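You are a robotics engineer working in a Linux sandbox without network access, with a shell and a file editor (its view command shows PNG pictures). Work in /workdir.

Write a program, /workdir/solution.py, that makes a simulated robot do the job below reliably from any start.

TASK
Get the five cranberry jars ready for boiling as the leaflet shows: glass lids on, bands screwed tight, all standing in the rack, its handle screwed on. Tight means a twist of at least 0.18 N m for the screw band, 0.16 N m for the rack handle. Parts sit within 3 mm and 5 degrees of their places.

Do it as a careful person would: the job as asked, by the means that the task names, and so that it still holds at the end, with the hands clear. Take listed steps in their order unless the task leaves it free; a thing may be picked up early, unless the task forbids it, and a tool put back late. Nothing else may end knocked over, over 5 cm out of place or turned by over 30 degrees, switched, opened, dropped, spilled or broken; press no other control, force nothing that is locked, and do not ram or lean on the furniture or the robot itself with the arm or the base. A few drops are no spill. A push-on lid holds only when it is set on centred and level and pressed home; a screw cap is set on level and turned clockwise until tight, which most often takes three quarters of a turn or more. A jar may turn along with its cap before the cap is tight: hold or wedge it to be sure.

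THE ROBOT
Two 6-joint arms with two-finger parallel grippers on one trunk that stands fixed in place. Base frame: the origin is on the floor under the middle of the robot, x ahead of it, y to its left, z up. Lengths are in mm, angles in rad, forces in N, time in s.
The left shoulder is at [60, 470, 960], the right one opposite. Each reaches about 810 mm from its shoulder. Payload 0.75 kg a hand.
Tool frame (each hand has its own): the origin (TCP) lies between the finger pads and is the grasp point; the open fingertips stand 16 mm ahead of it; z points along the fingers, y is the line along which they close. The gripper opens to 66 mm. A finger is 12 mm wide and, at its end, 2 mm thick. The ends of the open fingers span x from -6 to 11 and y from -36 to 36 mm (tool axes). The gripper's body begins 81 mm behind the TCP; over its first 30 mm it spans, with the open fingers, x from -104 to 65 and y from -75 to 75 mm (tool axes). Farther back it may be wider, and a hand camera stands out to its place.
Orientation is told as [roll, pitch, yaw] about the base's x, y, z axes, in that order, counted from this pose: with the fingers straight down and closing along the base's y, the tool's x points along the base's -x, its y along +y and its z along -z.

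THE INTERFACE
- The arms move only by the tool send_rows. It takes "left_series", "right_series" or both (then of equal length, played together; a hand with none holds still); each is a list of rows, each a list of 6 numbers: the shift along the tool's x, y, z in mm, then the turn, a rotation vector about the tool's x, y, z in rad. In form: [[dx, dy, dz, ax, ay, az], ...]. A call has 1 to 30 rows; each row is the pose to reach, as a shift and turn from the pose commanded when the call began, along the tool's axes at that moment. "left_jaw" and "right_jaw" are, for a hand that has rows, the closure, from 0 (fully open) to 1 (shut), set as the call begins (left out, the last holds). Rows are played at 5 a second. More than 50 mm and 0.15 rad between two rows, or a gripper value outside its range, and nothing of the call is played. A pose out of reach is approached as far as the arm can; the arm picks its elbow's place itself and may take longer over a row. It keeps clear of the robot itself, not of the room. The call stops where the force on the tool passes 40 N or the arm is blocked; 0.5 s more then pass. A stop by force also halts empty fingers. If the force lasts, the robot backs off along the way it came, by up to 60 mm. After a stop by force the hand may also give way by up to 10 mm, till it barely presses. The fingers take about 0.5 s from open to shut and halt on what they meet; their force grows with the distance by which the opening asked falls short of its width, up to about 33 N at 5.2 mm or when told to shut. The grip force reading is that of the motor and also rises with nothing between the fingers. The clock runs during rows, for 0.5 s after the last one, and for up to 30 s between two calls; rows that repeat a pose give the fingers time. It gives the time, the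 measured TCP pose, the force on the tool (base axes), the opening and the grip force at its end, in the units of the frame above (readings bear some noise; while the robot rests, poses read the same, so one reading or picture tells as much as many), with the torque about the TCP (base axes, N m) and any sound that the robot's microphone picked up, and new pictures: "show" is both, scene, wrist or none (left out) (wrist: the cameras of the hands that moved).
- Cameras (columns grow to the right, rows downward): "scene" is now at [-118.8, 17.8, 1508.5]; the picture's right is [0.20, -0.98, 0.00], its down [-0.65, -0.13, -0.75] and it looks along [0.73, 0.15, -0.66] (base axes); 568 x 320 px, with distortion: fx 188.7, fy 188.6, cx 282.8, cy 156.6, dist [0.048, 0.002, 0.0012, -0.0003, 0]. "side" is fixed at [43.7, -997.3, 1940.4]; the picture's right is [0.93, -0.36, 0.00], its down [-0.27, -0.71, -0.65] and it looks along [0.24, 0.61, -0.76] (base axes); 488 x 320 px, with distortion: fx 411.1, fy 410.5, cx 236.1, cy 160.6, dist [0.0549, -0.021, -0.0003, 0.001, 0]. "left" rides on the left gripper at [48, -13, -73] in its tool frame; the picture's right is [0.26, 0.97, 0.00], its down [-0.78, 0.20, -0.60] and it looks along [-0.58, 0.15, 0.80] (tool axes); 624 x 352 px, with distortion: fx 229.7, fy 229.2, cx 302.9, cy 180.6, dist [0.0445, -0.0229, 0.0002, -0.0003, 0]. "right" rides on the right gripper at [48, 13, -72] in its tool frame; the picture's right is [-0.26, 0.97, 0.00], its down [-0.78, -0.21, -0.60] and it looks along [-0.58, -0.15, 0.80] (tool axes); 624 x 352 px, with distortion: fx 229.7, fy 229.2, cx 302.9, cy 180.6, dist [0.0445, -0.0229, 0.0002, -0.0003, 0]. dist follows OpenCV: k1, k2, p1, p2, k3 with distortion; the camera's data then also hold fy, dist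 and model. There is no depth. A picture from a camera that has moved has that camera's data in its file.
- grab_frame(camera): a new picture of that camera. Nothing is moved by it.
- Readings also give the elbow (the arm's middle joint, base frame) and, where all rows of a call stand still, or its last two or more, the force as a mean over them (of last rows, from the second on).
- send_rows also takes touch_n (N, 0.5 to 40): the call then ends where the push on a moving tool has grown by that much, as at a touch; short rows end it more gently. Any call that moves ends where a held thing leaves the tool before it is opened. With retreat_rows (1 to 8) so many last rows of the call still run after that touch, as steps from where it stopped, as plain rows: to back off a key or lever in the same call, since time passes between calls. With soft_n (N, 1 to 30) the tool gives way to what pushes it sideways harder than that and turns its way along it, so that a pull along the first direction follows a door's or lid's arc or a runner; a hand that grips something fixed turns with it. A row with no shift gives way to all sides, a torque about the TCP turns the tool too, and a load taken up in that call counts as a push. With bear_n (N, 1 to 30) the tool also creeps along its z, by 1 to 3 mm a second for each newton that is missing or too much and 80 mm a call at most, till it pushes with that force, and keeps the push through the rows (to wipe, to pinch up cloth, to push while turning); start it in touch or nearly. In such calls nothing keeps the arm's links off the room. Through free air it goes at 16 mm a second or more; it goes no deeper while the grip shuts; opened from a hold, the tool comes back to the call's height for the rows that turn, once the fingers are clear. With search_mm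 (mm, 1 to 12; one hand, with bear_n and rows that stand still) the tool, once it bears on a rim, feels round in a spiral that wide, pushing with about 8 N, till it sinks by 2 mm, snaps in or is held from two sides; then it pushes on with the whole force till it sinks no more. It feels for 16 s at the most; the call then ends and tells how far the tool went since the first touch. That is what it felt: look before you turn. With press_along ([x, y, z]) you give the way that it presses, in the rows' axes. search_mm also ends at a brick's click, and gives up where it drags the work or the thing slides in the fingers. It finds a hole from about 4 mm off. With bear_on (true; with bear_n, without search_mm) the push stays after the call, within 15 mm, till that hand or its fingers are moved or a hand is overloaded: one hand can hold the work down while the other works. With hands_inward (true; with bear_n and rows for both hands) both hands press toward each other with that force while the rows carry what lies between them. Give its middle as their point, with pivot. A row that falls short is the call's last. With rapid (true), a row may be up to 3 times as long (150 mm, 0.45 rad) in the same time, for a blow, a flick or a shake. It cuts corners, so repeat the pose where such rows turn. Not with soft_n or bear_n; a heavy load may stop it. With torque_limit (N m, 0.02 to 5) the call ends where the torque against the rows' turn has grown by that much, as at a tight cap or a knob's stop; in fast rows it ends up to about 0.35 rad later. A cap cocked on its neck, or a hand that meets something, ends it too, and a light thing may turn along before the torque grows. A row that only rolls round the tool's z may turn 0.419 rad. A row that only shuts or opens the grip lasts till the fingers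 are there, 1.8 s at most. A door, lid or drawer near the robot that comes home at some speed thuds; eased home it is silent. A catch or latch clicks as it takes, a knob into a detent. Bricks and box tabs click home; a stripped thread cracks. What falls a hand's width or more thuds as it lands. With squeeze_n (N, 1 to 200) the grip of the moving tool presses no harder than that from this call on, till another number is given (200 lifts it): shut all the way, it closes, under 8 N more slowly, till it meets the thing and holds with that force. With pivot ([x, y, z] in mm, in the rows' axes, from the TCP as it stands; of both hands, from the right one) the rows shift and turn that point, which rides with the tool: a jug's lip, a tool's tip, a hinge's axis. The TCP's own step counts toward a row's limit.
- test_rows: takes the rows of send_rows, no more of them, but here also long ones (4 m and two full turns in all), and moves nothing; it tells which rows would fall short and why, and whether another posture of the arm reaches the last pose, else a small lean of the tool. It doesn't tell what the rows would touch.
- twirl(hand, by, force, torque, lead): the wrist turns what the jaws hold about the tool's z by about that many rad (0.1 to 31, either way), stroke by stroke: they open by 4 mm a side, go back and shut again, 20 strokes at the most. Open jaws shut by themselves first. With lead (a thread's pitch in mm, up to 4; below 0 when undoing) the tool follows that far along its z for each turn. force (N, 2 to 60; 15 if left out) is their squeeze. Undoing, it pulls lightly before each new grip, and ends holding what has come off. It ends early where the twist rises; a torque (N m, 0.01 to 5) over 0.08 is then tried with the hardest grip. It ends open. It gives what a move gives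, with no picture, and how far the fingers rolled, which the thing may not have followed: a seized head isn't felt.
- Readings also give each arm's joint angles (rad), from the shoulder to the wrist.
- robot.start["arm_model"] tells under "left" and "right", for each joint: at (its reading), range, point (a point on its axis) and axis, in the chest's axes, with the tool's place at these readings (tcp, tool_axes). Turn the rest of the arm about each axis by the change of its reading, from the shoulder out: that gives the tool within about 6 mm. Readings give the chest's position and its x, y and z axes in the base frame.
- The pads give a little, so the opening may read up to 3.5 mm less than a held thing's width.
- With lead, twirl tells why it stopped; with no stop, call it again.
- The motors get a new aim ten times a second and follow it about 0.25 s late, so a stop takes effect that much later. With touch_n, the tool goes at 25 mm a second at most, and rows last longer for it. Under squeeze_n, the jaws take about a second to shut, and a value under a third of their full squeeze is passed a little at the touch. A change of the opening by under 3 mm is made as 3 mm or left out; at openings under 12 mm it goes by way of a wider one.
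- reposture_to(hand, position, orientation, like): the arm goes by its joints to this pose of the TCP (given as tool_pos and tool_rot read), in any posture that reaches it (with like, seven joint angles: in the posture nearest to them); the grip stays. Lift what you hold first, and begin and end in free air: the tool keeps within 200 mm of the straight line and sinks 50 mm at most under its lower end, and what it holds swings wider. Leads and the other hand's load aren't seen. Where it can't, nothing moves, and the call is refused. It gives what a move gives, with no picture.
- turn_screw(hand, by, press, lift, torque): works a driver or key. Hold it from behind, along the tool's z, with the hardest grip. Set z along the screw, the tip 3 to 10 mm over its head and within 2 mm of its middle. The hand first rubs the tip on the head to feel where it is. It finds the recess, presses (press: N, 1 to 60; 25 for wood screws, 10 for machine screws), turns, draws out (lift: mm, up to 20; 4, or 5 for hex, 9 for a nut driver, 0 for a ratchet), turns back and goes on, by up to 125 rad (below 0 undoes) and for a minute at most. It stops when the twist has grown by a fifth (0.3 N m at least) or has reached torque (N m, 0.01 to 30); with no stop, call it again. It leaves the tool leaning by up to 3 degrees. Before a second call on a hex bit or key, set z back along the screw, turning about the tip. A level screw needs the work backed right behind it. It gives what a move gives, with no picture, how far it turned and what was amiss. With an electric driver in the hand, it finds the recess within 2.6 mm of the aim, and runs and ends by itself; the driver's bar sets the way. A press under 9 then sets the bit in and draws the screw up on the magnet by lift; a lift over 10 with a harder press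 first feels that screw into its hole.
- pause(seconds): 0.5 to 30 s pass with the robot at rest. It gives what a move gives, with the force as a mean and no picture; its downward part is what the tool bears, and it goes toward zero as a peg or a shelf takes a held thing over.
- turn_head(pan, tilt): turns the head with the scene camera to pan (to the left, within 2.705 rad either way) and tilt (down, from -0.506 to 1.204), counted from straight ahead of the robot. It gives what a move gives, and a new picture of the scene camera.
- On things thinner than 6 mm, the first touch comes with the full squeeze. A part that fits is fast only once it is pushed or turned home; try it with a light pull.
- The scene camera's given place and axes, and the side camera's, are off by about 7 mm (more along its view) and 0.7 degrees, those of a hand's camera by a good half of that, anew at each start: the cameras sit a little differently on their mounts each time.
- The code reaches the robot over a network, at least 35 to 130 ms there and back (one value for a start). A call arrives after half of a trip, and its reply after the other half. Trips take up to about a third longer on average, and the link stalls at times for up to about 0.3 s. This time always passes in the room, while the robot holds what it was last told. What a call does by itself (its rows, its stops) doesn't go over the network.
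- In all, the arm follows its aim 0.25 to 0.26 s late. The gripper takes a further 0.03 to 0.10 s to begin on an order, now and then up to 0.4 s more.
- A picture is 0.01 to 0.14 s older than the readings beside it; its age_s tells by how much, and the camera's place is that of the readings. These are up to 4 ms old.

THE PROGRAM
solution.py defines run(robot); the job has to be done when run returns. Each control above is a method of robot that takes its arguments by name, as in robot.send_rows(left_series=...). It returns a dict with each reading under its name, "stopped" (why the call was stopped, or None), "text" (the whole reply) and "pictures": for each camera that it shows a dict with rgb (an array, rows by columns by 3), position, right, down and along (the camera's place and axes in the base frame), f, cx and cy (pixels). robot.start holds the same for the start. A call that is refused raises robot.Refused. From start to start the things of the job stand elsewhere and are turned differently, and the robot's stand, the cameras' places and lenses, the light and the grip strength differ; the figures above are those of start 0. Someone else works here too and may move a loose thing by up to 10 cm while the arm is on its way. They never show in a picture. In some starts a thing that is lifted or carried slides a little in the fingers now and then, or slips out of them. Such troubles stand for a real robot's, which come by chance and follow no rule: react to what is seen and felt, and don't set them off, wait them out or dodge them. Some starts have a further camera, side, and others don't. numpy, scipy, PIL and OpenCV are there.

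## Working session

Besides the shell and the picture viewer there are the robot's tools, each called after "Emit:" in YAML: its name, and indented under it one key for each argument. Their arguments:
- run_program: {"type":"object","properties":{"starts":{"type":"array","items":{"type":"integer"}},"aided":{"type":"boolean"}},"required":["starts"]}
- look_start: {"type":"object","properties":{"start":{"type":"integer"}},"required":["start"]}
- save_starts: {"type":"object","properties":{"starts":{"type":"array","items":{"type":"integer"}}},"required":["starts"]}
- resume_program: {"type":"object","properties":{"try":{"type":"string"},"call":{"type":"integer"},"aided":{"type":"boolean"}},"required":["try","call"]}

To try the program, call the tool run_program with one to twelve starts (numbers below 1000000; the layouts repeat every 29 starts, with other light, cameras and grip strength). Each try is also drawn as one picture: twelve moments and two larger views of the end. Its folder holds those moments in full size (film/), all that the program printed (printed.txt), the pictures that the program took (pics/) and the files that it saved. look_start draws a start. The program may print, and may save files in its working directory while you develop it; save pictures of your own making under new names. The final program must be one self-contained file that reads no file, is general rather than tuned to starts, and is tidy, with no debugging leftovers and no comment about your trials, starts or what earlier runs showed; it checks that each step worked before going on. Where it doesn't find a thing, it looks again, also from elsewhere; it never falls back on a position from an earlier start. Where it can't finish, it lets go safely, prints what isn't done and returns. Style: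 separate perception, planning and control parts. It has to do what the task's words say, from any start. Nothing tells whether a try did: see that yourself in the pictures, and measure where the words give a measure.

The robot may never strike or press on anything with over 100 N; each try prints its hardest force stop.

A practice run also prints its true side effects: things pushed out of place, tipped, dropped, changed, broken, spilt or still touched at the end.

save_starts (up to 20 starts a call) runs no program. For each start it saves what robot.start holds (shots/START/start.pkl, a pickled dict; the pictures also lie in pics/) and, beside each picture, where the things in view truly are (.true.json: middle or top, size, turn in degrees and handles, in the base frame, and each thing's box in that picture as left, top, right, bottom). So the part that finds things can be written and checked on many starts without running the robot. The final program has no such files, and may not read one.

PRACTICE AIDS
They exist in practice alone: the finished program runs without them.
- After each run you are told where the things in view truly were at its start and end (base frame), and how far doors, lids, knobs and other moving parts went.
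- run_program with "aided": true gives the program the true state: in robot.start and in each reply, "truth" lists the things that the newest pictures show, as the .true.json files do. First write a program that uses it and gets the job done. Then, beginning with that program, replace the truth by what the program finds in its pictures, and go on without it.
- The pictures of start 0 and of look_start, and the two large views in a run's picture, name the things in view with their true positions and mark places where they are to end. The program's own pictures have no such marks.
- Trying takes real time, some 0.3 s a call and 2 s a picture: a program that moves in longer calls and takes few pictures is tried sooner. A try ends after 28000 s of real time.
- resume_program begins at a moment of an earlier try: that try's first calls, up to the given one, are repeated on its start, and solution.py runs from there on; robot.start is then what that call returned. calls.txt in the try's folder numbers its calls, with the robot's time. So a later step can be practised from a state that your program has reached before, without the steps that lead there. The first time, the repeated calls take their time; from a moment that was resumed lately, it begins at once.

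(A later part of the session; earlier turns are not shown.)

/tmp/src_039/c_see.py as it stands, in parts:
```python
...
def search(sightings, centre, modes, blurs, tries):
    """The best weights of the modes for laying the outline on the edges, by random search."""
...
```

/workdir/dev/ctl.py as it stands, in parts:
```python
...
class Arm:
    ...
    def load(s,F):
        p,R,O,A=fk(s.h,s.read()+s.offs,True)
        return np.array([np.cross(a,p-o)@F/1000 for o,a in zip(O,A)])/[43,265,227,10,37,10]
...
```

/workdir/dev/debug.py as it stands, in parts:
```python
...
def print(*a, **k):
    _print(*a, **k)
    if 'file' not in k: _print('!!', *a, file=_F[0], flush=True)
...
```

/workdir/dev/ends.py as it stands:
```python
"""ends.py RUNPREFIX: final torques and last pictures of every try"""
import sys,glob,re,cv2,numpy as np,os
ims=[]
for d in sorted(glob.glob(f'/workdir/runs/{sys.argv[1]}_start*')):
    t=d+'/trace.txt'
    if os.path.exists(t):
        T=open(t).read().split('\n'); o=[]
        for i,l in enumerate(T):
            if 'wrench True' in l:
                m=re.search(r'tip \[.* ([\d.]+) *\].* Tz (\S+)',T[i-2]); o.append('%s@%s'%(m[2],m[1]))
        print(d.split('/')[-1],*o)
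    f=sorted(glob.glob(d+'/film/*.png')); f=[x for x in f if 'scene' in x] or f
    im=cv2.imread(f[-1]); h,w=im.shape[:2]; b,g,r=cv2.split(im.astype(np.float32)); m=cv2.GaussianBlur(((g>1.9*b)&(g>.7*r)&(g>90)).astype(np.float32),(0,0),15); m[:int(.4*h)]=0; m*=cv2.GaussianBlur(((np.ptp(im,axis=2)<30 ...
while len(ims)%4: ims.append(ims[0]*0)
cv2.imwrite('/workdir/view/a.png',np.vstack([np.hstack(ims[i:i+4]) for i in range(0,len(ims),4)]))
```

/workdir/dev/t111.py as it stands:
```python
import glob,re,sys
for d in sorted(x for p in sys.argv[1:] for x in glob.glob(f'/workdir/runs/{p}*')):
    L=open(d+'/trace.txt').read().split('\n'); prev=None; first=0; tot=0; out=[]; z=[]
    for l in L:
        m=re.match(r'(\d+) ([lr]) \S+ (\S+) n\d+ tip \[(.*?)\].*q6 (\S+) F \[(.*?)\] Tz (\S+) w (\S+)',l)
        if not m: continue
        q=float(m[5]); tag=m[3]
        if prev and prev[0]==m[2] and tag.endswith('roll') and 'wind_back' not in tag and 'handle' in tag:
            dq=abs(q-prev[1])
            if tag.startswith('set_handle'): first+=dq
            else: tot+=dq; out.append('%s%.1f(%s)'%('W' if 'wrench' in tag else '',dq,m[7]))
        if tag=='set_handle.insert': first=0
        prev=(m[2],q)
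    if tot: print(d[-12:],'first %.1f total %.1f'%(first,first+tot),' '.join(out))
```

Emit:
run_program:
  starts: [242,218,219,220,221,222,223,224,225,226,227,228]

```text
start 242: the program ran to its end; ended at 863 s after 444 calls; force stops 0; side effects: none; picture: runs/039_start242/film.png
truly, at the start (base frame, mm): preserving rack middle [572.0, 53.0, 756.0], turned -92.0 degrees; cranberry jar middle [627.0, 315.0, 785.0], turned -93.0 degrees; glass sealing lid middle [623.0, -139.0, 757.0], turned -90.0 degrees; cranberry jar middle [622.0, 229.0, 785.0], turned -93.0 degrees; glass sealing lid middle [623.0, -225.0, 757.0], turned -90.0 degrees; cranberry jar middle [544.0, 406.0, 785.0], turned -93.0 degrees; glass sealing lid middle [596.0, -299.0, 757.0], turned 44.0 degrees; cranberry jar middle [539.0, 320.0, 785.0], turned -93.0 degrees; glass sealing lid middle [544.0, -144.0, 757.0], turned -50.0 degrees; cranberry jar middle [534.0, 234.0, 785.0], turned -93.0 degrees; glass sealing lid middle [535.0, -225.0, 757.0], turned -90.0 degrees; screw band middle [451.0, 325.0, 761.0], turned -93.0 degrees; screw band middle [446.0, 239.0, 761.0], turned -93.0 degrees; screw band middle [447.0, -139.0, 761.0], turned -90.0 degrees; screw band middle [447.0, -225.0, 761.0], turned -90.0 degrees; screw band middle [466.0, -317.0, 761.0], turned -8.0 degrees
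truly, at the end (base frame, mm): preserving rack middle [308.0, 13.0, 756.0], turned -81.0 degrees; cranberry jar middle [320.0, 81.0, 783.0], turned -158.0 degrees; glass sealing lid middle [245.0, 46.0, 817.0], turned -150.0 degrees; cranberry jar middle [244.0, 46.0, 783.0], turned 179.0 degrees; glass sealing lid middle [378.0, 26.0, 817.0], turned -117.0 degrees; cranberry jar middle [378.0, 25.0, 783.0], turned 144.0 degrees; glass sealing lid middle [319.0, 82.0, 817.0], turned 77.0 degrees; cranberry jar middle [340.0, -51.0, 783.0], turned -140.0 degrees; glass sealing lid middle [257.0, -38.0, 817.0], turned -177.0 degrees; cranberry jar middle [257.0, -38.0, 783.0], turned 78.0 degrees; glass sealing lid middle [339.0, -51.0, 817.0], turned -87.0 degrees; screw band middle [320.0, 81.0, 816.0], turned 122.0 degrees; screw band middle [244.0, 46.0, 816.0], turned 107.0 degrees; screw band middle [257.0, -38.0, 816.0], turned 37.0 degrees; screw band middle [340.0, -51.0, 816.0], turned 169.0 degrees; screw band middle [378.0, 25.0, 816.0], turned -134.0 degrees
Done: five closed jars stand in the rack, and its handle is on.

start 218: the program ran to its end; ended at 844 s after 440 calls; force stops 0; side effects: none; picture: runs/039_start218/film.png
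truly, at the start (base frame, mm): preserving rack middle [575.0, 37.0, 756.0], turned -89.0 degrees; cranberry jar middle [623.0, 325.0, 785.0], turned -90.0 degrees; glass sealing lid middle [623.0, -133.0, 757.0], turned -89.0 degrees; cranberry jar middle [623.0, 239.0, 785.0], turned -90.0 degrees; glass sealing lid middle [624.0, -219.0, 757.0], turned -89.0 degrees; cranberry jar middle [535.0, 411.0, 785.0], turned -90.0 degrees; glass sealing lid middle [626.0, -305.0, 757.0], turned -89.0 degrees; cranberry jar middle [535.0, 325.0, 785.0], turned -90.0 degrees; glass sealing lid middle [535.0, -135.0, 757.0], turned -89.0 degrees; cranberry jar middle [535.0, 239.0, 785.0], turned -90.0 degrees; glass sealing lid middle [536.0, -221.0, 757.0], turned -89.0 degrees; screw band middle [293.0, 334.0, 755.0], turned 117.0 degrees; screw band middle [447.0, 239.0, 761.0], turned -90.0 degrees; screw band middle [447.0, -137.0, 761.0], turned -89.0 degrees; screw band middle [448.0, -223.0, 761.0], turned -89.0 degrees; screw band middle [450.0, -309.0, 761.0], turned -89.0 degrees
truly, at the end (base frame, mm): preserving rack middle [304.0, 8.0, 756.0], turned -85.0 degrees; cranberry jar middle [374.0, 15.0, 783.0], turned 8.0 degrees; glass sealing lid middle [242.0, 45.0, 817.0], turned 83.0 degrees; cranberry jar middle [242.0, 46.0, 783.0], turned 98.0 degrees; glass sealing lid middle [373.0, 15.0, 817.0], turned 169.0 degrees; cranberry jar middle [320.0, 77.0, 783.0], turned 126.0 degrees; glass sealing lid middle [319.0, 76.0, 817.0], turned -180.0 degrees; cranberry jar middle [333.0, -58.0, 783.0], turned -126.0 degrees; glass sealing lid middle [252.0, -39.0, 817.0], turned -68.0 degrees; cranberry jar middle [252.0, -39.0, 783.0], turned -135.0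 degrees; glass sealing lid middle [333.0, -58.0, 817.0], turned -68.0 degrees; screw band middle [320.0, 77.0, 816.0], turned -151.0 degrees; screw band middle [242.0, 46.0, 816.0], turned -11.0 degrees; screw band middle [252.0, -39.0, 816.0], turned -170.0 degrees; screw band middle [333.0, -58.0, 816.0], turned -167.0 degrees; screw band middle [374.0, 15.0, 816.0], turned 63.0 degrees
Once more, as the rack did not follow the hand
Done: five closed jars stand in the rack, and its handle is on.

start 219: the program ran to its end; ended at 826 s after 426 calls; force stops 0; side effects: none; picture: runs/039_start219/film.png
truly, at the start (base frame, mm): preserving rack middle [557.0, 91.0, 756.0], turned -99.0 degrees; cranberry jar middle [623.0, 375.0, 785.0], turned -90.0 degrees; glass sealing lid middle [631.0, -109.0, 757.0], turned 148.0 degrees; cranberry jar middle [623.0, 289.0, 785.0], turned -90.0 degrees; glass sealing lid middle [646.0, -264.0, 757.0], turned -169.0 degrees; cranberry jar middle [523.0, 459.0, 785.0], turned -141.0 degrees; glass sealing lid middle [574.0, -270.0, 757.0], turned 92.0 degrees; cranberry jar middle [535.0, 375.0, 785.0], turned -90.0 degrees; glass sealing lid middle [535.0, -89.0, 757.0], turned -90.0 degrees; cranberry jar middle [535.0, 289.0, 785.0], turned -90.0 degrees; glass sealing lid middle [633.0, -191.0, 757.0], turned 16.0 degrees; screw band middle [447.0, 375.0, 761.0], turned -90.0 degrees; screw band middle [447.0, 289.0, 761.0], turned -90.0 degrees; screw band middle [447.0, -89.0, 761.0], turned -90.0 degrees; screw band middle [447.0, -175.0, 761.0], turned -90.0 degrees; screw band middle [447.0, -261.0, 761.0], turned -90.0 degrees
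truly, at the end (base frame, mm): preserving rack middle [309.0, 1.0, 756.0], turned -103.0 degrees; cranberry jar middle [378.0, -14.0, 783.0], turned 77.0 degrees; glass sealing lid middle [243.0, -27.0, 817.0], turned 90.0 degrees; cranberry jar middle [314.0, -71.0, 783.0], turned 97.0 degrees; glass sealing lid middle [345.0, 63.0, 817.0], turned 78.0 degrees; cranberry jar middle [345.0, 64.0, 783.0], turned 20.0 degrees; glass sealing lid middle [261.0, 55.0, 817.0], turned 140.0 degrees; cranberry jar middle [261.0, 55.0, 783.0], turned -129.0 degrees; glass sealing lid middle [314.0, -70.0, 817.0], turned 144.0 degrees; cranberry jar middle [243.0, -28.0, 783.0], turned 88.0 degrees; glass sealing lid middle [378.0, -15.0, 817.0], turned 5.0 degrees; screw band middle [345.0, 64.0, 816.0], turned -36.0 degrees; screw band middle [261.0, 55.0, 816.0], turned 127.0 degrees; screw band middle [314.0, -71.0, 816.0], turned 82.0 degrees; screw band middle [243.0, -28.0, 816.0], turned 57.0 degrees; screw band middle [378.0, -14.0, 816.0], turned 164.0 degrees
Done: five closed jars stand in the rack, and its handle is on.

start 220: the program ran to its end; ended at 893 s after 449 calls; force stops 0; side effects: none; picture: runs/039_start220/film.png
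truly, at the start (base frame, mm): preserving rack middle [565.0, 92.0, 756.0], turned -88.0 degrees; cranberry jar middle [632.0, 428.0, 785.0], turned 119.0 degrees; glass sealing lid middle [623.0, -89.0, 757.0], turned -90.0 degrees; cranberry jar middle [623.0, 289.0, 785.0], turned -90.0 degrees; glass sealing lid middle [641.0, -184.0, 757.0], turned 136.0 degrees; cranberry jar middle [539.0, 468.0, 785.0], turned -46.0 degrees; glass sealing lid middle [623.0, -261.0, 757.0], turned -90.0 degrees; cranberry jar middle [458.0, 370.0, 785.0], turned -142.0 degrees; glass sealing lid middle [535.0, -125.0, 757.0], turned -14.0 degrees; cranberry jar middle [535.0, 289.0, 785.0], turned -90.0 degrees; glass sealing lid middle [547.0, -230.0, 757.0], turned -122.0 degrees; screw band middle [312.0, 396.0, 755.0], turned 167.0 degrees; screw band middle [447.0, 289.0, 761.0], turned -90.0 degrees; screw band middle [447.0, -89.0, 761.0], turned -90.0 degrees; screw band middle [447.0, -175.0, 761.0], turned -90.0 degrees; screw band middle [447.0, -261.0, 761.0], turned -90.0 degrees
truly, at the end (base frame, mm): preserving rack middle [308.0, 5.0, 756.0], turned -83.0 degrees; cranberry jar middle [321.0, 74.0, 783.0], turned 62.0 degrees; glass sealing lid middle [337.0, -61.0, 817.0], turned -129.0 degrees; cranberry jar middle [245.0, 40.0, 783.0], turned -146.0 degrees; glass sealing lid middle [378.0, 13.0, 817.0], turned 88.0 degrees; cranberry jar middle [377.0, 13.0, 783.0], turned -98.0 degrees; glass sealing lid middle [322.0, 75.0, 817.0], turned -73.0 degrees; cranberry jar middle [337.0, -61.0, 783.0], turned 160.0 degrees; glass sealing lid middle [256.0, -43.0, 817.0], turned -18.0 degrees; cranberry jar middle [256.0, -43.0, 783.0], turned -165.0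 degrees; glass sealing lid middle [245.0, 40.0, 817.0], turned -85.0 degrees; screw band middle [377.0, 13.0, 816.0], turned 24.0 degrees; screw band middle [321.0, 74.0, 816.0], turned 109.0 degrees; screw band middle [256.0, -43.0, 816.0], turned 168.0 degrees; screw band middle [337.0, -61.0, 816.0], turned 179.0 degrees; screw band middle [245.0, 40.0, 816.0], turned -152.0 degrees
Once more, as the jar slipped out of the fingers
Once more, as the fingers did not get round the thing
Once more, as the lid is not where it was
Done: five closed jars stand in the rack, and its handle is on.

start 221: the program ran to its end; ended at 845 s after 424 calls; force stops 0; side effects: none; picture: runs/039_start221/film.png
truly, at the start (base frame, mm): preserving rack middle [559.0, 114.0, 756.0], turned -94.0 degrees; cranberry jar middle [615.0, 388.0, 785.0], turned -41.0 degrees; glass sealing lid middle [639.0, -97.0, 757.0], turned -49.0 degrees; cranberry jar middle [623.0, 289.0, 785.0], turned -90.0 degrees; glass sealing lid middle [621.0, -174.0, 757.0], turned -163.0 degrees; cranberry jar middle [535.0, 461.0, 785.0], turned -90.0 degrees; glass sealing lid middle [633.0, -253.0, 757.0], turned -86.0 degrees; cranberry jar middle [535.0, 375.0, 785.0], turned -90.0 degrees; glass sealing lid middle [534.0, -87.0, 757.0], turned -86.0 degrees; cranberry jar middle [535.0, 289.0, 785.0], turned -90.0 degrees; glass sealing lid middle [540.0, -258.0, 757.0], turned -135.0 degrees; screw band middle [441.0, 400.0, 761.0], turned -78.0 degrees; screw band middle [447.0, 289.0, 761.0], turned -90.0 degrees; screw band middle [447.0, -92.0, 761.0], turned -86.0 degrees; screw band middle [452.0, -178.0, 761.0], turned -86.0 degrees; screw band middle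 [457.0, -264.0, 761.0], turned -86.0 degrees
truly, at the end (base frame, mm): preserving rack middle [311.0, 2.0, 756.0], turned -90.0 degrees; cranberry jar middle [381.0, 1.0, 783.0], turned -128.0 degrees; glass sealing lid middle [334.0, -65.0, 817.0], turned -102.0 degrees; cranberry jar middle [334.0, -66.0, 783.0], turned -156.0 degrees; glass sealing lid middle [380.0, 1.0, 817.0], turned 141.0 degrees; cranberry jar middle [332.0, 70.0, 783.0], turned -135.0 degrees; glass sealing lid middle [332.0, 71.0, 817.0], turned -50.0 degrees; cranberry jar middle [254.0, 42.0, 783.0], turned -130.0 degrees; glass sealing lid middle [254.0, -39.0, 817.0], turned -73.0 degrees; cranberry jar middle [254.0, -40.0, 783.0], turned -141.0 degrees; glass sealing lid middle [254.0, 41.0, 817.0], turned -96.0 degrees; screw band middle [381.0, 1.0, 816.0], turned 117.0 degrees; screw band middle [332.0, 70.0, 816.0], turned 136.0 degrees; screw band middle [254.0, -40.0, 816.0], turned -177.0 degrees; screw band middle [334.0, -66.0, 816.0], turned 164.0 degrees; screw band middle [254.0, 42.0, 816.0], turned -148.0 degrees
Done: five closed jars stand in the rack, and its handle is on.

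start 222: the program ran to its end; ended at 895 s after 453 calls; force stops 0; side effects: none; picture: runs/039_start222/film.png
truly, at the start (base frame, mm): preserving rack middle [562.0, 111.0, 756.0], turned -88.0 degrees; cranberry jar middle [601.0, 362.0, 785.0], turned -163.0 degrees; glass sealing lid middle [623.0, -89.0, 757.0], turned -90.0 degrees; cranberry jar middle [623.0, 289.0, 785.0], turned -90.0 degrees; glass sealing lid middle [623.0, -175.0, 757.0], turned -90.0 degrees; cranberry jar middle [468.0, 452.0, 785.0], turned 157.0 degrees; glass sealing lid middle [592.0, -249.0, 757.0], turned -83.0 degrees; cranberry jar middle [484.0, 367.0, 785.0], turned -94.0 degrees; glass sealing lid middle [535.0, -89.0, 757.0], turned -90.0 degrees; cranberry jar middle [535.0, 289.0, 785.0], turned -90.0 degrees; glass sealing lid middle [525.0, -191.0, 757.0], turned 88.0 degrees; screw band middle [331.0, 407.0, 755.0], turned 76.0 degrees; screw band middle [447.0, 289.0, 761.0], turned -90.0 degrees; screw band middle [447.0, -89.0, 761.0], turned -90.0 degrees; screw band middle [438.0, -172.0, 761.0], turned 117.0 degrees; screw band middle [474.0, -268.0, 761.0], turned 57.0 degrees
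truly, at the end (base frame, mm): preserving rack middle [311.0, 3.0, 756.0], turned -82.0 degrees; cranberry jar middle [380.0, 14.0, 783.0], turned 99.0 degrees; glass sealing lid middle [247.0, 37.0, 817.0], turned -156.0 degrees; cranberry jar middle [247.0, 38.0, 783.0], turned -167.0 degrees; glass sealing lid middle [381.0, 14.0, 817.0], turned -159.0 degrees; cranberry jar middle [322.0, 73.0, 783.0], turned 125.0 degrees; glass sealing lid middle [323.0, 73.0, 817.0], turned -48.0 degrees; cranberry jar middle [342.0, -61.0, 783.0], turned 78.0 degrees; glass sealing lid middle [259.0, -46.0, 817.0], turned -112.0 degrees; cranberry jar middle [258.0, -46.0, 783.0], turned 175.0 degrees; glass sealing lid middle [342.0, -60.0, 817.0], turned -43.0 degrees; screw band middle [380.0, 14.0, 816.0], turned -102.0 degrees; screw band middle [322.0, 73.0, 816.0], turned 134.0 degrees; screw band middle [258.0, -46.0, 816.0], turned 146.0 degrees; screw band middle [342.0, -61.0, 816.0], turned -125.0 degrees; screw band middle [247.0, 38.0, 816.0], turned -36.0 degrees
Done: five closed jars stand in the rack, and its handle is on.

start 223: the program ran to its end; ended at 869 s after 459 calls; force stops 0; side effects: none; picture: runs/039_start223/film.png
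truly, at the start (base frame, mm): preserving rack middle [561.0, 107.0, 756.0], turned -86.0 degrees; cranberry jar middle [623.0, 375.0, 785.0], turned -90.0 degrees; glass sealing lid middle [645.0, -94.0, 757.0], turned 36.0 degrees; cranberry jar middle [623.0, 289.0, 785.0], turned -90.0 degrees; glass sealing lid middle [623.0, -175.0, 757.0], turned -90.0 degrees; cranberry jar middle [535.0, 461.0, 785.0], turned -90.0 degrees; glass sealing lid middle [628.0, -245.0, 757.0], turned -90.0 degrees; cranberry jar middle [535.0, 375.0, 785.0], turned -90.0 degrees; glass sealing lid middle [535.0, -89.0, 757.0], turned -90.0 degrees; cranberry jar middle [535.0, 289.0, 785.0], turned -90.0 degrees; glass sealing lid middle [529.0, -196.0, 757.0], turned -104.0 degrees; screw band middle [447.0, 375.0, 761.0], turned -90.0 degrees; screw band middle [447.0, 289.0, 761.0], turned -90.0 degrees; screw band middle [447.0, -89.0, 761.0], turned -90.0 degrees; screw band middle [447.0, -175.0, 761.0], turned -90.0 degrees; screw band middle [447.0, -261.0, 761.0], turned -90.0 degrees
truly, at the end (base frame, mm): preserving rack middle [299.0, -9.0, 756.0], turned -84.0 degrees; cranberry jar middle [369.0, -2.0, 783.0], turned -168.0 degrees; glass sealing lid middle [236.0, 28.0, 817.0], turned -47.0 degrees; cranberry jar middle [328.0, -74.0, 783.0], turned -157.0 degrees; glass sealing lid middle [369.0, -1.0, 817.0], turned -150.0 degrees; cranberry jar middle [313.0, 61.0, 783.0], turned -129.0 degrees; glass sealing lid middle [313.0, 60.0, 817.0], turned -54.0 degrees; cranberry jar middle [237.0, 28.0, 783.0], turned -166.0 degrees; glass sealing lid middle [246.0, -57.0, 817.0], turned -110.0 degrees; cranberry jar middle [246.0, -57.0, 783.0], turned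 -167.0 degrees; glass sealing lid middle [328.0, -75.0, 817.0], turned -122.0 degrees; screw band middle [369.0, -2.0, 816.0], turned 116.0 degrees; screw band middle [313.0, 61.0, 816.0], turned 130.0 degrees; screw band middle [246.0, -57.0, 816.0], turned 147.0 degrees; screw band middle [328.0, -74.0, 816.0], turned 148.0 degrees; screw band middle [237.0, 28.0, 816.0], turned 167.0 degrees
Done: five closed jars stand in the rack, and its handle is on.

start 224: the program ran to its end; ended at 824 s after 412 calls; force stops 0; side effects: none; picture: runs/039_start224/film.png
truly, at the start (base frame, mm): preserving rack middle [559.0, 116.0, 756.0], turned -89.0 degrees; cranberry jar middle [636.0, 388.0, 785.0], turned -130.0 degrees; glass sealing lid middle [623.0, -89.0, 757.0], turned -90.0 degrees; cranberry jar middle [623.0, 289.0, 785.0], turned -90.0 degrees; glass sealing lid middle [623.0, -175.0, 757.0], turned -90.0 degrees; cranberry jar middle [535.0, 461.0, 785.0], turned -90.0 degrees; glass sealing lid middle [623.0, -261.0, 757.0], turned -90.0 degrees; cranberry jar middle [535.0, 375.0, 785.0], turned -90.0 degrees; glass sealing lid middle [489.0, -82.0, 757.0], turned 61.0 degrees; cranberry jar middle [535.0, 289.0, 785.0], turned -90.0 degrees; glass sealing lid middle [535.0, -175.0, 757.0], turned -90.0 degrees; screw band middle [435.0, 466.0, 761.0], turned -55.0 degrees; screw band middle [447.0, 289.0, 761.0], turned -90.0 degrees; screw band middle [546.0, -265.0, 761.0], turned 156.0 degrees; screw band middle [447.0, -175.0, 761.0], turned -90.0 degrees; screw band middle [447.0, -261.0, 761.0], turned -90.0 degrees
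truly, at the end (base frame, mm): preserving rack middle [307.0, 5.0, 756.0], turned -85.0 degrees; cranberry jar middle [377.0, 10.0, 783.0], turned 82.0 degrees; glass sealing lid middle [245.0, 41.0, 817.0], turned -125.0 degrees; cranberry jar middle [335.0, -62.0, 783.0], turned -147.0 degrees; glass sealing lid middle [377.0, 9.0, 817.0], turned -146.0 degrees; cranberry jar middle [322.0, 73.0, 783.0], turned -112.0 degrees; glass sealing lid middle [322.0, 73.0, 817.0], turned -59.0 degrees; cranberry jar middle [245.0, 42.0, 783.0], turned -131.0 degrees; glass sealing lid middle [253.0, -42.0, 817.0], turned 75.0 degrees; cranberry jar middle [253.0, -42.0, 783.0], turned -135.0 degrees; glass sealing lid middle [335.0, -62.0, 817.0], turned -80.0 degrees; screw band middle [322.0, 73.0, 816.0], turned 133.0 degrees; screw band middle [245.0, 42.0, 816.0], turned 123.0 degrees; screw band middle [377.0, 10.0, 816.0], turned 83.0 degrees; screw band middle [253.0, -42.0, 816.0], turned -170.0 degrees; screw band middle [335.0, -62.0, 816.0], turned -160.0 degrees
Done: five closed jars stand in the rack, and its handle is on.

start 225: the program ran to its end; ended at 903 s after 459 calls; force stops 0; side effects: none; picture: runs/039_start225/film.png
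truly, at the start (base frame, mm): preserving rack middle [508.0, -6.0, 756.0], turned 5.0 degrees; cranberry jar middle [612.0, 267.0, 785.0], turned -84.0 degrees; glass sealing lid middle [601.0, -203.0, 757.0], turned 102.0 degrees; cranberry jar middle [623.0, 189.0, 785.0], turned -90.0 degrees; glass sealing lid middle [623.0, -275.0, 757.0], turned -90.0 degrees; cranberry jar middle [535.0, 361.0, 785.0], turned -90.0 degrees; glass sealing lid middle [600.0, -353.0, 757.0], turned 92.0 degrees; cranberry jar middle [535.0, 275.0, 785.0], turned -90.0 degrees; glass sealing lid middle [535.0, -189.0, 757.0], turned -90.0 degrees; cranberry jar middle [535.0, 189.0, 785.0], turned -90.0 degrees; glass sealing lid middle [535.0, -275.0, 757.0], turned -90.0 degrees; screw band middle [330.0, 283.0, 755.0], turned 92.0 degrees; screw band middle [447.0, 189.0, 761.0], turned -90.0 degrees; screw band middle [435.0, -197.0, 761.0], turned -14.0 degrees; screw band middle [447.0, -275.0, 761.0], turned -90.0 degrees; screw band middle [469.0, -354.0, 761.0], turned -88.0 degrees
truly, at the end (base frame, mm): preserving rack middle [303.0, 1.0, 756.0], turned -23.0 degrees; cranberry jar middle [374.0, -7.0, 783.0], turned 162.0 degrees; glass sealing lid middle [250.0, 49.0, 817.0], turned 109.0 degrees; cranberry jar middle [249.0, 50.0, 783.0], turned -150.0 degrees; glass sealing lid middle [374.0, -6.0, 817.0], turned -97.0 degrees; cranberry jar middle [332.0, 68.0, 783.0], turned 176.0 degrees; glass sealing lid middle [332.0, 68.0, 817.0], turned 69.0 degrees; cranberry jar middle [319.0, -68.0, 783.0], turned -152.0 degrees; glass sealing lid middle [242.0, -35.0, 817.0], turned -60.0 degrees; cranberry jar middle [242.0, -36.0, 783.0], turned -128.0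 degrees; glass sealing lid middle [319.0, -68.0, 817.0], turned -92.0 degrees; screw band middle [332.0, 68.0, 816.0], turned -93.0 degrees; screw band middle [249.0, 50.0, 816.0], turned 107.0 degrees; screw band middle [242.0, -36.0, 816.0], turned -92.0 degrees; screw band middle [319.0, -68.0, 816.0], turned 153.0 degrees; screw band middle [374.0, -7.0, 816.0], turned 161.0 degrees
Done: five closed jars stand in the rack, and its handle is on.

start 226: the program ran to its end; ended at 851 s after 437 calls; force stops 0; side effects: none; picture: runs/039_start226/film.png
truly, at the start (base frame, mm): preserving rack middle [564.0, 112.0, 756.0], turned -90.0 degrees; cranberry jar middle [604.0, 358.0, 785.0], turned -96.0 degrees; glass sealing lid middle [636.0, -81.0, 757.0], turned -148.0 degrees; cranberry jar middle [623.0, 289.0, 785.0], turned -90.0 degrees; glass sealing lid middle [600.0, -169.0, 757.0], turned -83.0 degrees; cranberry jar middle [535.0, 461.0, 785.0], turned -90.0 degrees; glass sealing lid middle [552.0, -243.0, 757.0], turned 96.0 degrees; cranberry jar middle [535.0, 375.0, 785.0], turned -90.0 degrees; glass sealing lid middle [535.0, -89.0, 757.0], turned -90.0 degrees; cranberry jar middle [535.0, 289.0, 785.0], turned -90.0 degrees; glass sealing lid middle [535.0, -175.0, 757.0], turned -90.0 degrees; screw band middle [447.0, 375.0, 761.0], turned -90.0 degrees; screw band middle [447.0, 289.0, 761.0], turned -90.0 degrees; screw band middle [447.0, -89.0, 761.0], turned -90.0 degrees; screw band middle [447.0, -175.0, 761.0], turned -90.0 degrees; screw band middle [447.0, -261.0, 761.0], turned -90.0 degrees
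truly, at the end (base frame, mm): preserving rack middle [309.0, 10.0, 756.0], turned -84.0 degrees; cranberry jar middle [380.0, 17.0, 783.0], turned -170.0 degrees; glass sealing lid middle [246.0, 45.0, 817.0], turned -178.0 degrees; cranberry jar middle [256.0, -39.0, 783.0], turned -123.0 degrees; glass sealing lid middle [380.0, 18.0, 817.0], turned -70.0 degrees; cranberry jar middle [324.0, 81.0, 783.0], turned 153.0 degrees; glass sealing lid middle [325.0, 81.0, 817.0], turned 75.0 degrees; cranberry jar middle [338.0, -56.0, 783.0], turned 105.0 degrees; glass sealing lid middle [256.0, -39.0, 817.0], turned -71.0 degrees; cranberry jar middle [246.0, 45.0, 783.0], turned -146.0 degrees; glass sealing lid middle [337.0, -56.0, 817.0], turned 136.0 degrees; screw band middle [380.0, 17.0, 816.0], turned 119.0 degrees; screw band middle [324.0, 81.0, 816.0], turned 79.0 degrees; screw band middle [256.0, -39.0, 816.0], turned -170.0 degrees; screw band middle [338.0, -56.0, 816.0], turned 48.0 degrees; screw band middle [246.0, 45.0, 816.0], turned -156.0 degrees
Once more, as the fingers did not get round the thing
Done: five closed jars stand in the rack, and its handle is on.

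start 227: the program ran to its end; ended at 847 s after 419 calls; force stops 0; side effects: none; picture: runs/039_start227/film.png
truly, at the start (base frame, mm): preserving rack middle [528.0, 89.0, 756.0], turned -3.0 degrees; cranberry jar middle [613.0, 398.0, 785.0], turned -74.0 degrees; glass sealing lid middle [623.0, -89.0, 757.0], turned -90.0 degrees; cranberry jar middle [636.0, 286.0, 785.0], turned 17.0 degrees; glass sealing lid middle [623.0, -175.0, 757.0], turned -90.0 degrees; cranberry jar middle [535.0, 461.0, 785.0], turned -90.0 degrees; glass sealing lid middle [623.0, -261.0, 757.0], turned -90.0 degrees; cranberry jar middle [535.0, 375.0, 785.0], turned -90.0 degrees; glass sealing lid middle [533.0, -74.0, 757.0], turned -84.0 degrees; cranberry jar middle [535.0, 289.0, 785.0], turned -90.0 degrees; glass sealing lid middle [546.0, -216.0, 757.0], turned 153.0 degrees; screw band middle [447.0, 375.0, 761.0], turned -90.0 degrees; screw band middle [447.0, 289.0, 761.0], turned -90.0 degrees; screw band middle [447.0, -89.0, 761.0], turned -90.0 degrees; screw band middle [447.0, -175.0, 761.0], turned -90.0 degrees; screw band middle [447.0, -261.0, 761.0], turned -90.0 degrees
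truly, at the end (base frame, mm): preserving rack middle [308.0, 5.0, 756.0], turned -14.0 degrees; cranberry jar middle [379.0, 11.0, 783.0], turned 67.0 degrees; glass sealing lid middle [248.0, 42.0, 817.0], turned -136.0 degrees; cranberry jar middle [335.0, -62.0, 783.0], turned -32.0 degrees; glass sealing lid middle [379.0, 10.0, 817.0], turned 68.0 degrees; cranberry jar middle [324.0, 74.0, 783.0], turned -124.0 degrees; glass sealing lid middle [324.0, 75.0, 817.0], turned -55.0 degrees; cranberry jar middle [249.0, 42.0, 783.0], turned 140.0 degrees; glass sealing lid middle [254.0, -42.0, 817.0], turned -69.0 degrees; cranberry jar middle [254.0, -42.0, 783.0], turned -135.0 degrees; glass sealing lid middle [335.0, -63.0, 817.0], turned 177.0 degrees; screw band middle [379.0, 11.0, 816.0], turned -10.0 degrees; screw band middle [325.0, 74.0, 816.0], turned 126.0 degrees; screw band middle [254.0, -42.0, 816.0], turned -176.0 degrees; screw band middle [335.0, -62.0, 816.0], turned -174.0 degrees; screw band middle [249.0, 42.0, 816.0], turned -158.0 degrees
Done: five closed jars stand in the rack, and its handle is on.

start 228: the program ran to its end; ended at 964 s after 474 calls; force stops 0; side effects: none; picture: runs/039_start228/film.png
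truly, at the start (base frame, mm): preserving rack middle [570.0, 110.0, 756.0], turned -88.0 degrees; cranberry jar middle [623.0, 375.0, 785.0], turned -90.0 degrees; glass sealing lid middle [623.0, -89.0, 757.0], turned -90.0 degrees; cranberry jar middle [623.0, 289.0, 785.0], turned -90.0 degrees; glass sealing lid middle [623.0, -175.0, 757.0], turned -90.0 degrees; cranberry jar middle [565.0, 457.0, 785.0], turned -2.0 degrees; glass sealing lid middle [623.0, -261.0, 757.0], turned -90.0 degrees; cranberry jar middle [535.0, 375.0, 785.0], turned -90.0 degrees; glass sealing lid middle [535.0, -89.0, 757.0], turned -90.0 degrees; cranberry jar middle [535.0, 289.0, 785.0], turned -90.0 degrees; glass sealing lid middle [536.0, -246.0, 757.0], turned -176.0 degrees; screw band middle [447.0, 375.0, 761.0], turned -90.0 degrees; screw band middle [433.0, 293.0, 761.0], turned -81.0 degrees; screw band middle [447.0, -89.0, 761.0], turned -90.0 degrees; screw band middle [447.0, -175.0, 761.0], turned -90.0 degrees; screw band middle [447.0, -261.0, 761.0], turned -90.0 degrees
truly, at the end (base frame, mm): preserving rack middle [296.0, 4.0, 756.0], turned -83.0 degrees; cranberry jar middle [366.0, 14.0, 783.0], turned 164.0 degrees; glass sealing lid middle [309.0, 75.0, 817.0], turned -38.0 degrees; cranberry jar middle [233.0, 38.0, 783.0], turned -164.0 degrees; glass sealing lid middle [233.0, 38.0, 817.0], turned -121.0 degrees; cranberry jar middle [309.0, 74.0, 783.0], turned -39.0 degrees; glass sealing lid middle [366.0, 13.0, 817.0], turned -85.0 degrees; cranberry jar middle [326.0, -61.0, 783.0], turned 67.0 degrees; glass sealing lid middle [246.0, -46.0, 817.0], turned -73.0 degrees; cranberry jar middle [246.0, -46.0, 783.0], turned -137.0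 degrees; glass sealing lid middle [325.0, -61.0, 817.0], turned 58.0 degrees; screw band middle [366.0, 14.0, 816.0], turned 125.0 degrees; screw band middle [309.0, 74.0, 816.0], turned 148.0 degrees; screw band middle [246.0, -46.0, 816.0], turned -176.0 degrees; screw band middle [326.0, -61.0, 816.0], turned 27.0 degrees; screw band middle [233.0, 38.0, 816.0], turned -152.0 degrees
Once more, as the lid slipped out of the fingers
Once more, as the lid slipped out of the fingers
Done: five closed jars stand in the rack, and its handle is on.
```

```bash
cd /workdir && python3 dev/ends.py 039 && python3 dev/t111.py 039 | cut -c1-140; python3 dev/strokes.py 039_start218 039_start225 2>&1 | tail -30; grep -h -B25 "rack did not follow" runs/039_start218/trace.txt | cut -c1-170 | tr -s ' '
```

```text
039_start218 0.37@14. 0.35@14. 0.36@16. 0.34@14. 0.31@12. 0.61@9.
039_start219 0.34@15. 0.28@16. 0.34@17. 0.29@16. 0.3@16. 0.35@9.
039_start220 0.29@14. 0.39@13. 0.36@16. 0.43@14. 0.38@14. 0.4@9.
039_start221 0.28@16. 0.28@11. 0.37@16. 0.34@15. 0.35@17. 0.34@5.
039_start222 0.3@16. 0.34@16. 0.3@13. 0.35@17. 0.29@14. 0.37@9.
039_start223 0.28@12. 0.28@17. 0.38@13. 0.34@11. 0.31@14. 0.34@11.
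039_start224 0.33@12. 0.37@15. 0.3@14. 0.28@15. 0.36@14. 0.33@7.
039_start225 0.3@12. 0.39@13. 0.42@17. 0.41@15. 0.29@12. 0.33@13.
039_start226 0.4@15. 0.37@16. 0.35@15. 0.35@13. 0.4@16. 0.34@3.
039_start227 0.37@14. 0.34@16. 0.35@16. 0.41@16. 0.34@14. 0.36@11.
039_start228 0.38@14. 0.36@13. 0.33@13. 0.29@14. 0.31@15. 0.35@6.
039_start242 0.3@16. 0.34@17. 0.36@16. 0.41@15. 0.31@14. 0.34@11.
039_start218 first 5.3 total 18.9 2.7(0.11) 2.5(0.09) 2.7(0.08) 2.6(0.12) 2.7(0.33) W0.2(-0.36) W0.0(0.61)
039_start219 first 5.3 total 18.8 2.7(0.09) 2.6(0.08) 2.7(0.1) 2.6(0.07) 2.7(-0.25) W0.0(-0.31) W0.1(0.35)
039_start220 first 5.3 total 18.8 2.7(0.12) 2.6(0.1) 2.7(0.08) 2.6(0.07) 2.7(-0.34) W0.0(-0.35) W0.0(0.4)
039_start221 first 5.4 total 18.7 2.7(0.1) 2.6(0.1) 2.7(0.1) 2.6(0.12) 2.6(-0.27) W0.0(-0.29) W0.0(0.34)
039_start222 first 5.3 total 18.8 2.7(0.09) 2.6(0.07) 2.7(0.1) 2.6(0.11) 2.7(-0.34) W0.0(-0.35) W0.0(0.37)
039_start223 first 5.2 total 18.8 2.7(0.1) 2.5(0.07) 2.7(0.07) 2.6(0.07) 2.7(0.21) W0.3(-0.37) W0.0(0.34)
039_start224 first 5.3 total 18.8 2.7(0.06) 2.6(0.08) 2.7(0.05) 2.6(0.08) 2.6(-0.3) W0.0(-0.3) W0.0(0.32) W0.0(0.33)
039_start225 first 5.3 total 18.7 2.7(0.09) 2.5(0.07) 2.7(0.09) 2.6(0.08) 2.7(-0.3) W0.0(-0.32) W0.0(0.33)
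039_start226 first 5.3 total 18.7 2.7(0.07) 2.6(0.1) 2.7(0.11) 2.6(0.09) 2.6(-0.31) W0.0(-0.33) W0.0(0.34)
039_start227 first 5.4 total 18.8 2.7(0.08) 2.6(0.08) 2.7(0.04) 2.6(0.06) 2.7(-0.31) W0.0(-0.36) W0.0(0.36)
039_start228 first 5.3 total 18.7 2.7(0.03) 2.5(0.1) 2.7(0.11) 2.6(0.08) 2.7(-0.31) W0.0(-0.36) W0.1(0.35)
039_start242 first 5.2 total 18.7 2.7(0.04) 2.5(0.07) 2.7(0.08) 2.6(0.04) 2.7(0.02) W0.0(-0.31) W0.0(0.31) W0.0(0.34)
      regrip z810.2 w54.3 P16@9.8 W0.08,-0.11! P14@8.1 W0.02,0.31 W0.01,0.35 end@8.0 => [-1.4 -3.2  2.4]
293 l tighten_b z808.9 w54.9 P14@8.8 R2.7@7.0,12,0.10 R2.6@4.6,12,0.08
      regrip z809.6 w55.2 P15@9.2 R2.7@6.9,14,0.16 R2.6@0.6,7,0.28
      regrip z809.3 w54.0 P16@8.8 W0.06,-0.06! P18@7.6 W0.03,0.36 end@8.9 => [-2.3 -3.5  2.7]
329 r tighten_b z808.0 w54.9 P11@8.0 R2.7@7.1,9,0.04 P11@6.9 R2.6@4.7,10,0.07
      regrip z806.6 w55.2 P12@6.5 R2.7@4.9,6,0.20 P11@4.7 P14@4.7 W0.04,-0.13! P14@4.6 W0.04,0.34 end@4.5 => [0.1 0.1 0.4]
355 r tighten_b z807.5 w53.5 P15@7.1 R2.7@5.3,11,0.02 R2.6@3.2,10,0.08
      regrip z808.7 w54.3 P13@8.6 R2.7@6.4,9,0.20 P14@6.3 W0.05,-0.16! P13@6.1 W0.04,0.28 W0.02,0.31 end@5.6 => [-0.1 -0.4  0.9]
395 l set_handl z858.6 w32.5 P10@58.6 R2.7@57.6,7,0.10 R2.5@56.7,11,0.13 pull -17@56.7
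408 l tighten_h z863.9 w32.5 P10@63.9 R2.7@63.3,10,0.11 R2.5@62.7,7,0.09
      regrip z863.2 w32.2 P7@63.2 R2.7@62.8,3,0.08 P7@62.8 R2.6@62.0,9,0.12
      regrip z863.7 w32.2 P1@63.8 P13@63.8 R2.7@62.9,8,0.33 P11@62.9 W0.25,-0.36! P10@62.7 W0.04,0.61 end@62.5

191 l tighten_b z806.5 w55.1 P12@5.8 R2.7@4.7,9,0.07 P9@1.8 P13@0.2 R0.6@0.0,1,-0.14!
      regrip z810.1 w55.4 P15@9.8 W0.68,0.12 P14@5.0 W0.04,0.11 W0.04,0.08 W0.04,0.07 W0.03,0.10 end@4.3 P10@4.1 R2.7@2.2,7,0.11 P13@1.5 R1.8@96.8,6,0.14
      regrip z810.4 w54.3 P11@9.4 R0.6@6.7,1,-0.09! P11@6.5 P12@6.5 W0.02,-0.10! P13@6.3 W0.02,0.30 W0.02,0.30 end@6.5 => [-1.7  2.2  0.1]
239 l tighten_b z808.4 w55.1 P12@7.0 R2.7@3.6,7,0.09 P12@2.9 R1.4@99.5,0,-0.07!
      regrip z811.3 w53.7 P15@10.7 W0.68,0.08 W0.04,0.10 W0.04,0.06 W0.04,0.08 W0.03,0.10 W0.03,0.10 W0.04,0.11 W0.03,0.11 W0.04,0.10 end@9.8 P10@9.7 R2.7@8.0,5,0.05 P12@7.6 R0.6@7.2,1,-0.11! P8@7.2 P19@7.1 W0.02,-0.09! P14@6.3 W0.03,0.39 end@6.6 => [-2.   2.3 -0.9]
284 r tighten_b z807.5 w55.4 P12@7.4 R2.7@5.3,11,0.09 R2.6@3.5,7,0.05
      regrip z808.7 w55.1 P9@8.1 P11@4.7 R2.7@2.0,8,0.30
      regrip z809.1 w54.3 P12@8.6 W0.68,0.32 P16@7.9 W0.02,0.42 end@7.9 => [-2.1 -0.5  1.2]
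315 r tighten_b z809.5 w54.3 P11@8.0 R2.7@6.7,8,0.12 P12@6.5 R2.6@4.2,10,0.11
      regrip z810.5 w54.3 P10@10.4 R2.7@7.9,7,0.27 P10@7.8 P16@7.3 W0.05,-0.12! P13@3.5 W0.02,0.23 P15@0.5 W0.02,0.41 end@0.1 => [-1.4  1.2  0.4]
346 r tighten_b z808.6 w54.8 P10@8.2 R2.7@4.7,6,0.09 P11@4.7 R2.5@1.4,9,0.09
      regrip z810.0 w54.8 P11@8.3 R2.7@4.5,7,0.09 P13@4.3 R0.8@0.3,0,-0.08!
      regrip z808.3 w55.1 P13@7.8 W0.05,-0.10! P14@7.3 W0.02,0.30 W0.01,0.29 end@6.5 => [-1.7  1.1  1.6]
405 r set_handl z863.4 w32.7 P13@63.4 P1@63.4 R2.7@63.3,-0,0.07 P11@63.2 P5@63.2 R2.6@61.8,5,0.12 pull -5@61.8
421 r tighten_h z859.0 w32.7 P10@58.9 R2.7@57.9,0,0.09 P9@57.8 R2.5@57.2,12,0.07
      regrip z865.0 w32.4 P12@64.9 P9@64.8 R2.7@64.1,3,0.09 P9@64.1 R2.6@63.2,7,0.08
      regrip z864.5 w32.4 P6@64.5 R2.7@64.1,1,-0.30! P4@64.1 P10@64.0 W0.03,-0.32! P3@64.0 P13@63.9 W0.04,0.33 end@63.7
 jar [538.8 410.1 751. ] ax(0.000 0.000) m0.00 
 jar [538.8 324.3 751. ] ax(0.000 0.000) m0.00 
 band [299.1 333.6 751. ] ax(0.000 0.000) m0.00 
 jar [627.7 322.6 751. ] ax(0.000 0.000) m0.00 
 rack [580.8 35.7 742.3] ax(-0.004 -0.001) m0.61 yaw0.9 
 handle [627.4 409.9 751.6] ax(-0.005 -0.003) m0.85
STEP 12 draw_rack
13 l t44(112) draw_rack.look n12 tip [553.9 61.8 812.5] z(0.357 -0.290) q6 -0.04 F [-6. 5. 2.] Tz 0.1 w 66.1 PIC 
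 rack True rack [578.6 34.7 744.6] ax(0.002 -0.002) m0.44 yaw1.1 
14 l t46(117) draw_rack.take.move n7 tip [581.5 36. 756. ] z(0.354 -0.297) q6 -0.05 F [-7. 7. 1.] Tz 0.01 w 45.9 
15 l t48(119) draw_rack.take.lower n5 tip [579.2 33.3 752.4] z(0.342 -0.306) q6 -0.05 F [-7. 6. 5.] Tz 0.07 w 45.9 
 lower off [ 0.6 -1.4 3.9]
16 l t49(122) draw_rack.take.lower n4 tip [579.4 32.9 752.4] z(0.343 -0.305) q6 -0.06 F [ 0. -1. 4.] Tz 0.08 w 45.9 
 lower off [ 0.8 -1.8 3.9]
17 l t50(125) draw_rack.take.lower n4 tip [578.9 33.2 752.2] z(0.340 -0.301) q6 -0.06 F [-5. 5. 5.] Tz 0.03 w 45.9 
 lower off [ 0.3 -1.5 3.7]
18 l t52(130) draw_rack.take.grip n3 tip [580.2 34.6 752.2] z(0.341 -0.296) q6 -0.06 F [-8. 8. 6.] Tz -0.15 w 21.0 
19 l t56(141) draw_rack.move n20 tip [323.6 39.9 753.1] z(0.023 -0.015) q6 0.29 F [ 9. -5. -4.] Tz -0.15 w 21.0 
20 l t58(147) draw_rack.move n4 tip [319.7 13.8 753.2] z(0.012 0.002) q6 0.32 F [-2. 14. 9.] Tz -0.1 w 21.0 
21 l t59(150) draw_rack.move n3 tip [319.8 13.8 753.2] z(0.020 0.005) q6 0.35 F [ 7. 9. 12.] Tz -0.14 w 21.0 
22 l t60(153) draw_rack.relax n2 tip [319.7 13.6 753. ] z(0.021 0.007) q6 0.35 F [-2. 2. -3.] Tz -0.24 w 21.0 
23 l t61(155) draw_rack.let_go.grip n2 tip [320. 13. 753.3] z(0.021 0.006) q6 0.36 F [-1. 2. -1.] Tz -0.1 w 45.9 
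24 l t62(162) draw_rack.let_go n5 tip [320.1 12.2 803.3] z(0.022 0.001) q6 0.35 F [-0. 0. -2.] Tz 0.03 w 45.9 PIC 
25 l t64(169) draw_rack.look_for_rack.look n6 tip [308.6 29.5 957.7] z(0.002 -0.003) q6 -0.05 F [ 0. 0. -2.] Tz 0.06 w 66.1 PIC 
 rack True rack [321.1 13.5 745.6] ax(-0.002 -0.005) m0.62 yaw5.7 
!! Once more, as the rack did not follow the hand
```

View /workdir/view/a.png

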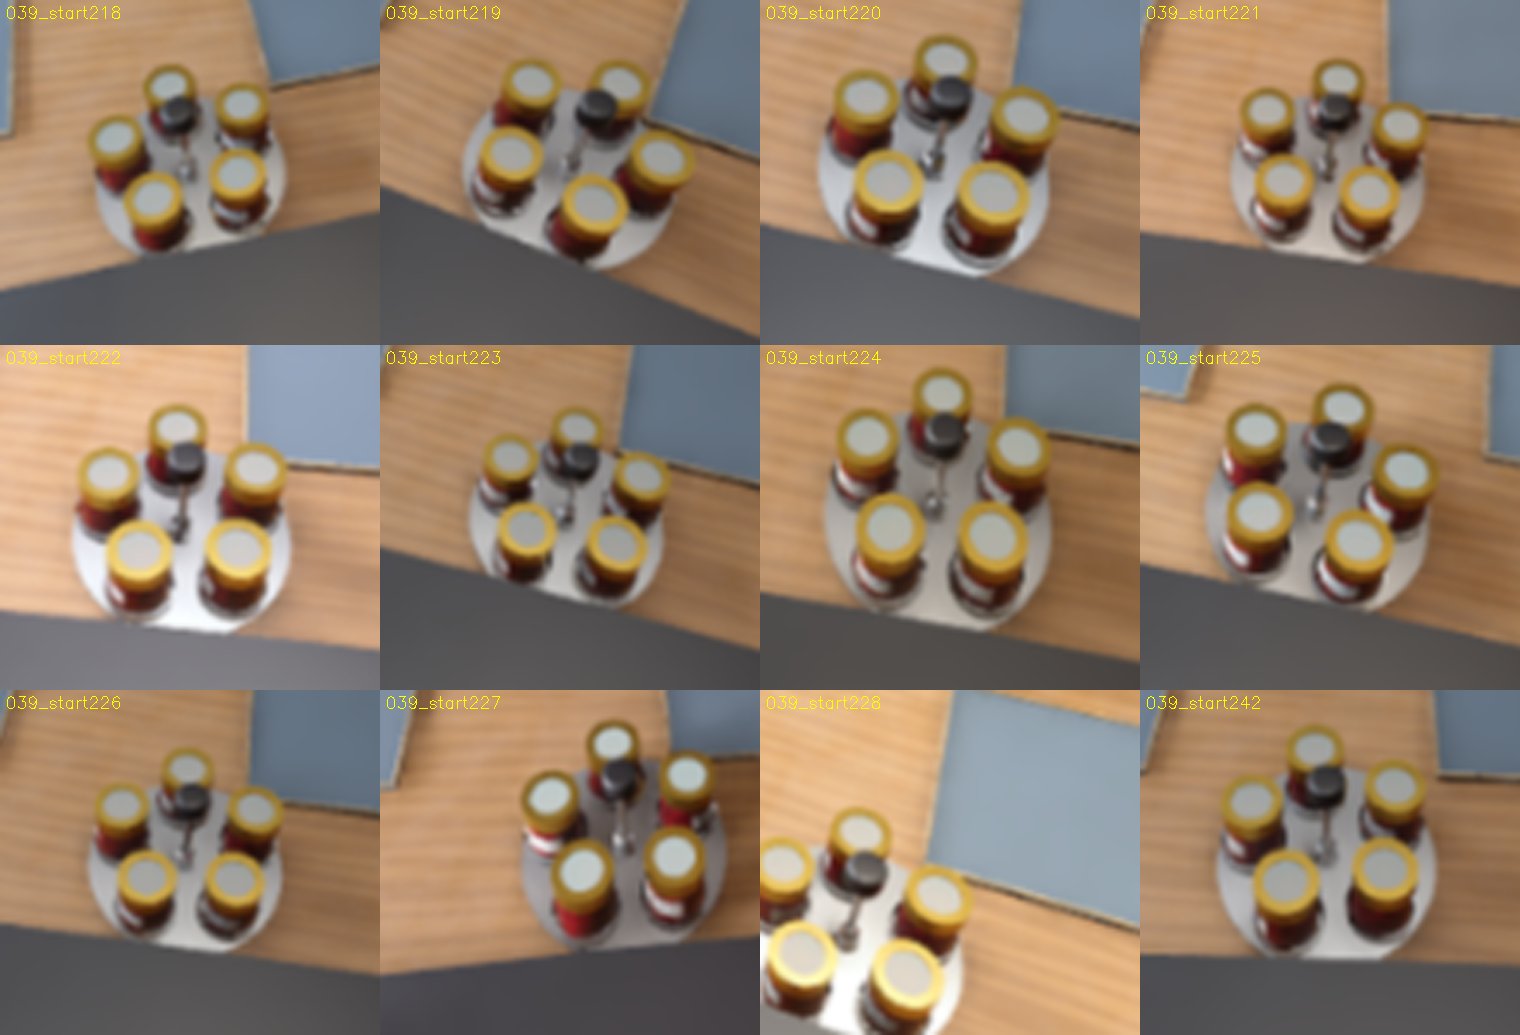

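```bash
cd /workdir && cat > dev/t113.py <<'E'
import pickle,glob,sys,re,collections,numpy as np
for d in sorted(x for p in sys.argv[1:] for x in glob.glob(f'/workdir/runs/{p}*')):
    L=pickle.load(open(d+'/log.pkl','rb')); S=collections.Counter(); F=(0,'')
    for e in L:
        r=e[-1]
        for k in r:
            if 'sound' in k or 'hear' in k: S[(e[0].split('.')[0]+'.'+e[0].split('.')[-1],str(r[k])[:40])]+=bool(r[k])
        for l in r.get('text','').split('\n'):
            if re.search('crack|thud|click|sound|microphone|heard',l): S[(e[0].split('.')[0]+'.'+e[0].split('.')[-1],l[:60])]+=1
        for h in ('left','right'):
            if h+'_wrist_force' in r: F=max(F,(round(float(np.linalg.norm(r[h+'_wrist_force']))),e[0][-30:]))
    print(d[-12:],F,dict(+S),flush=True)
E
timeout 500 python3 dev/t113.py 038 039
```

```text
038_start206 (21, 'free_hands.set_aside.lower') {}
038_start207 (20, 'n_band.screw_tight.stroke.roll') {}
038_start208 (17, '_band.screw_tight.wrench.press') {}
038_start209 (19, 'set_handle.hoist') {}
038_start210 (22, '_part.fetch.pick_up.take.lower') {}
038_start211 (18, 'n_band.screw_tight.wrench.roll') {}
038_start212 (17, 'set_handle.hoist') {}
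038_start213 (18, 'n_band.screw_tight.wrench.roll') {}
038_start214 (19, '_band.screw_tight.wrench.press') {}
038_start215 (18, 'set_handle.hoist') {}
038_start216 (19, 'set_handle.hoist') {}
038_start217 (18, 'set_handle.hoist') {}
039_start218 (18, 'set_handle.hoist') {}
039_start219 (19, 'draw_rack.move') {}
039_start220 (18, 'draw_rack.move') {}
039_start221 (18, '_band.screw_tight.wrench.press') {}
039_start222 (18, 'n_band.screw_tight.wrench.roll') {}
039_start223 (19, 'set_handle.hoist') {}
039_start224 (17, '_band.screw_tight.wrench.press') {}
039_start225 (19, 'n_band.screw_tight.wrench.roll') {}
039_start226 (16, 'set_handle.stroke.press') {}
039_start227 (17, 'set_handle.hoist') {}
039_start228 (18, '_band.screw_tight.wrench.press') {}
039_start242 (19, 'set_handle.hoist') {}
```

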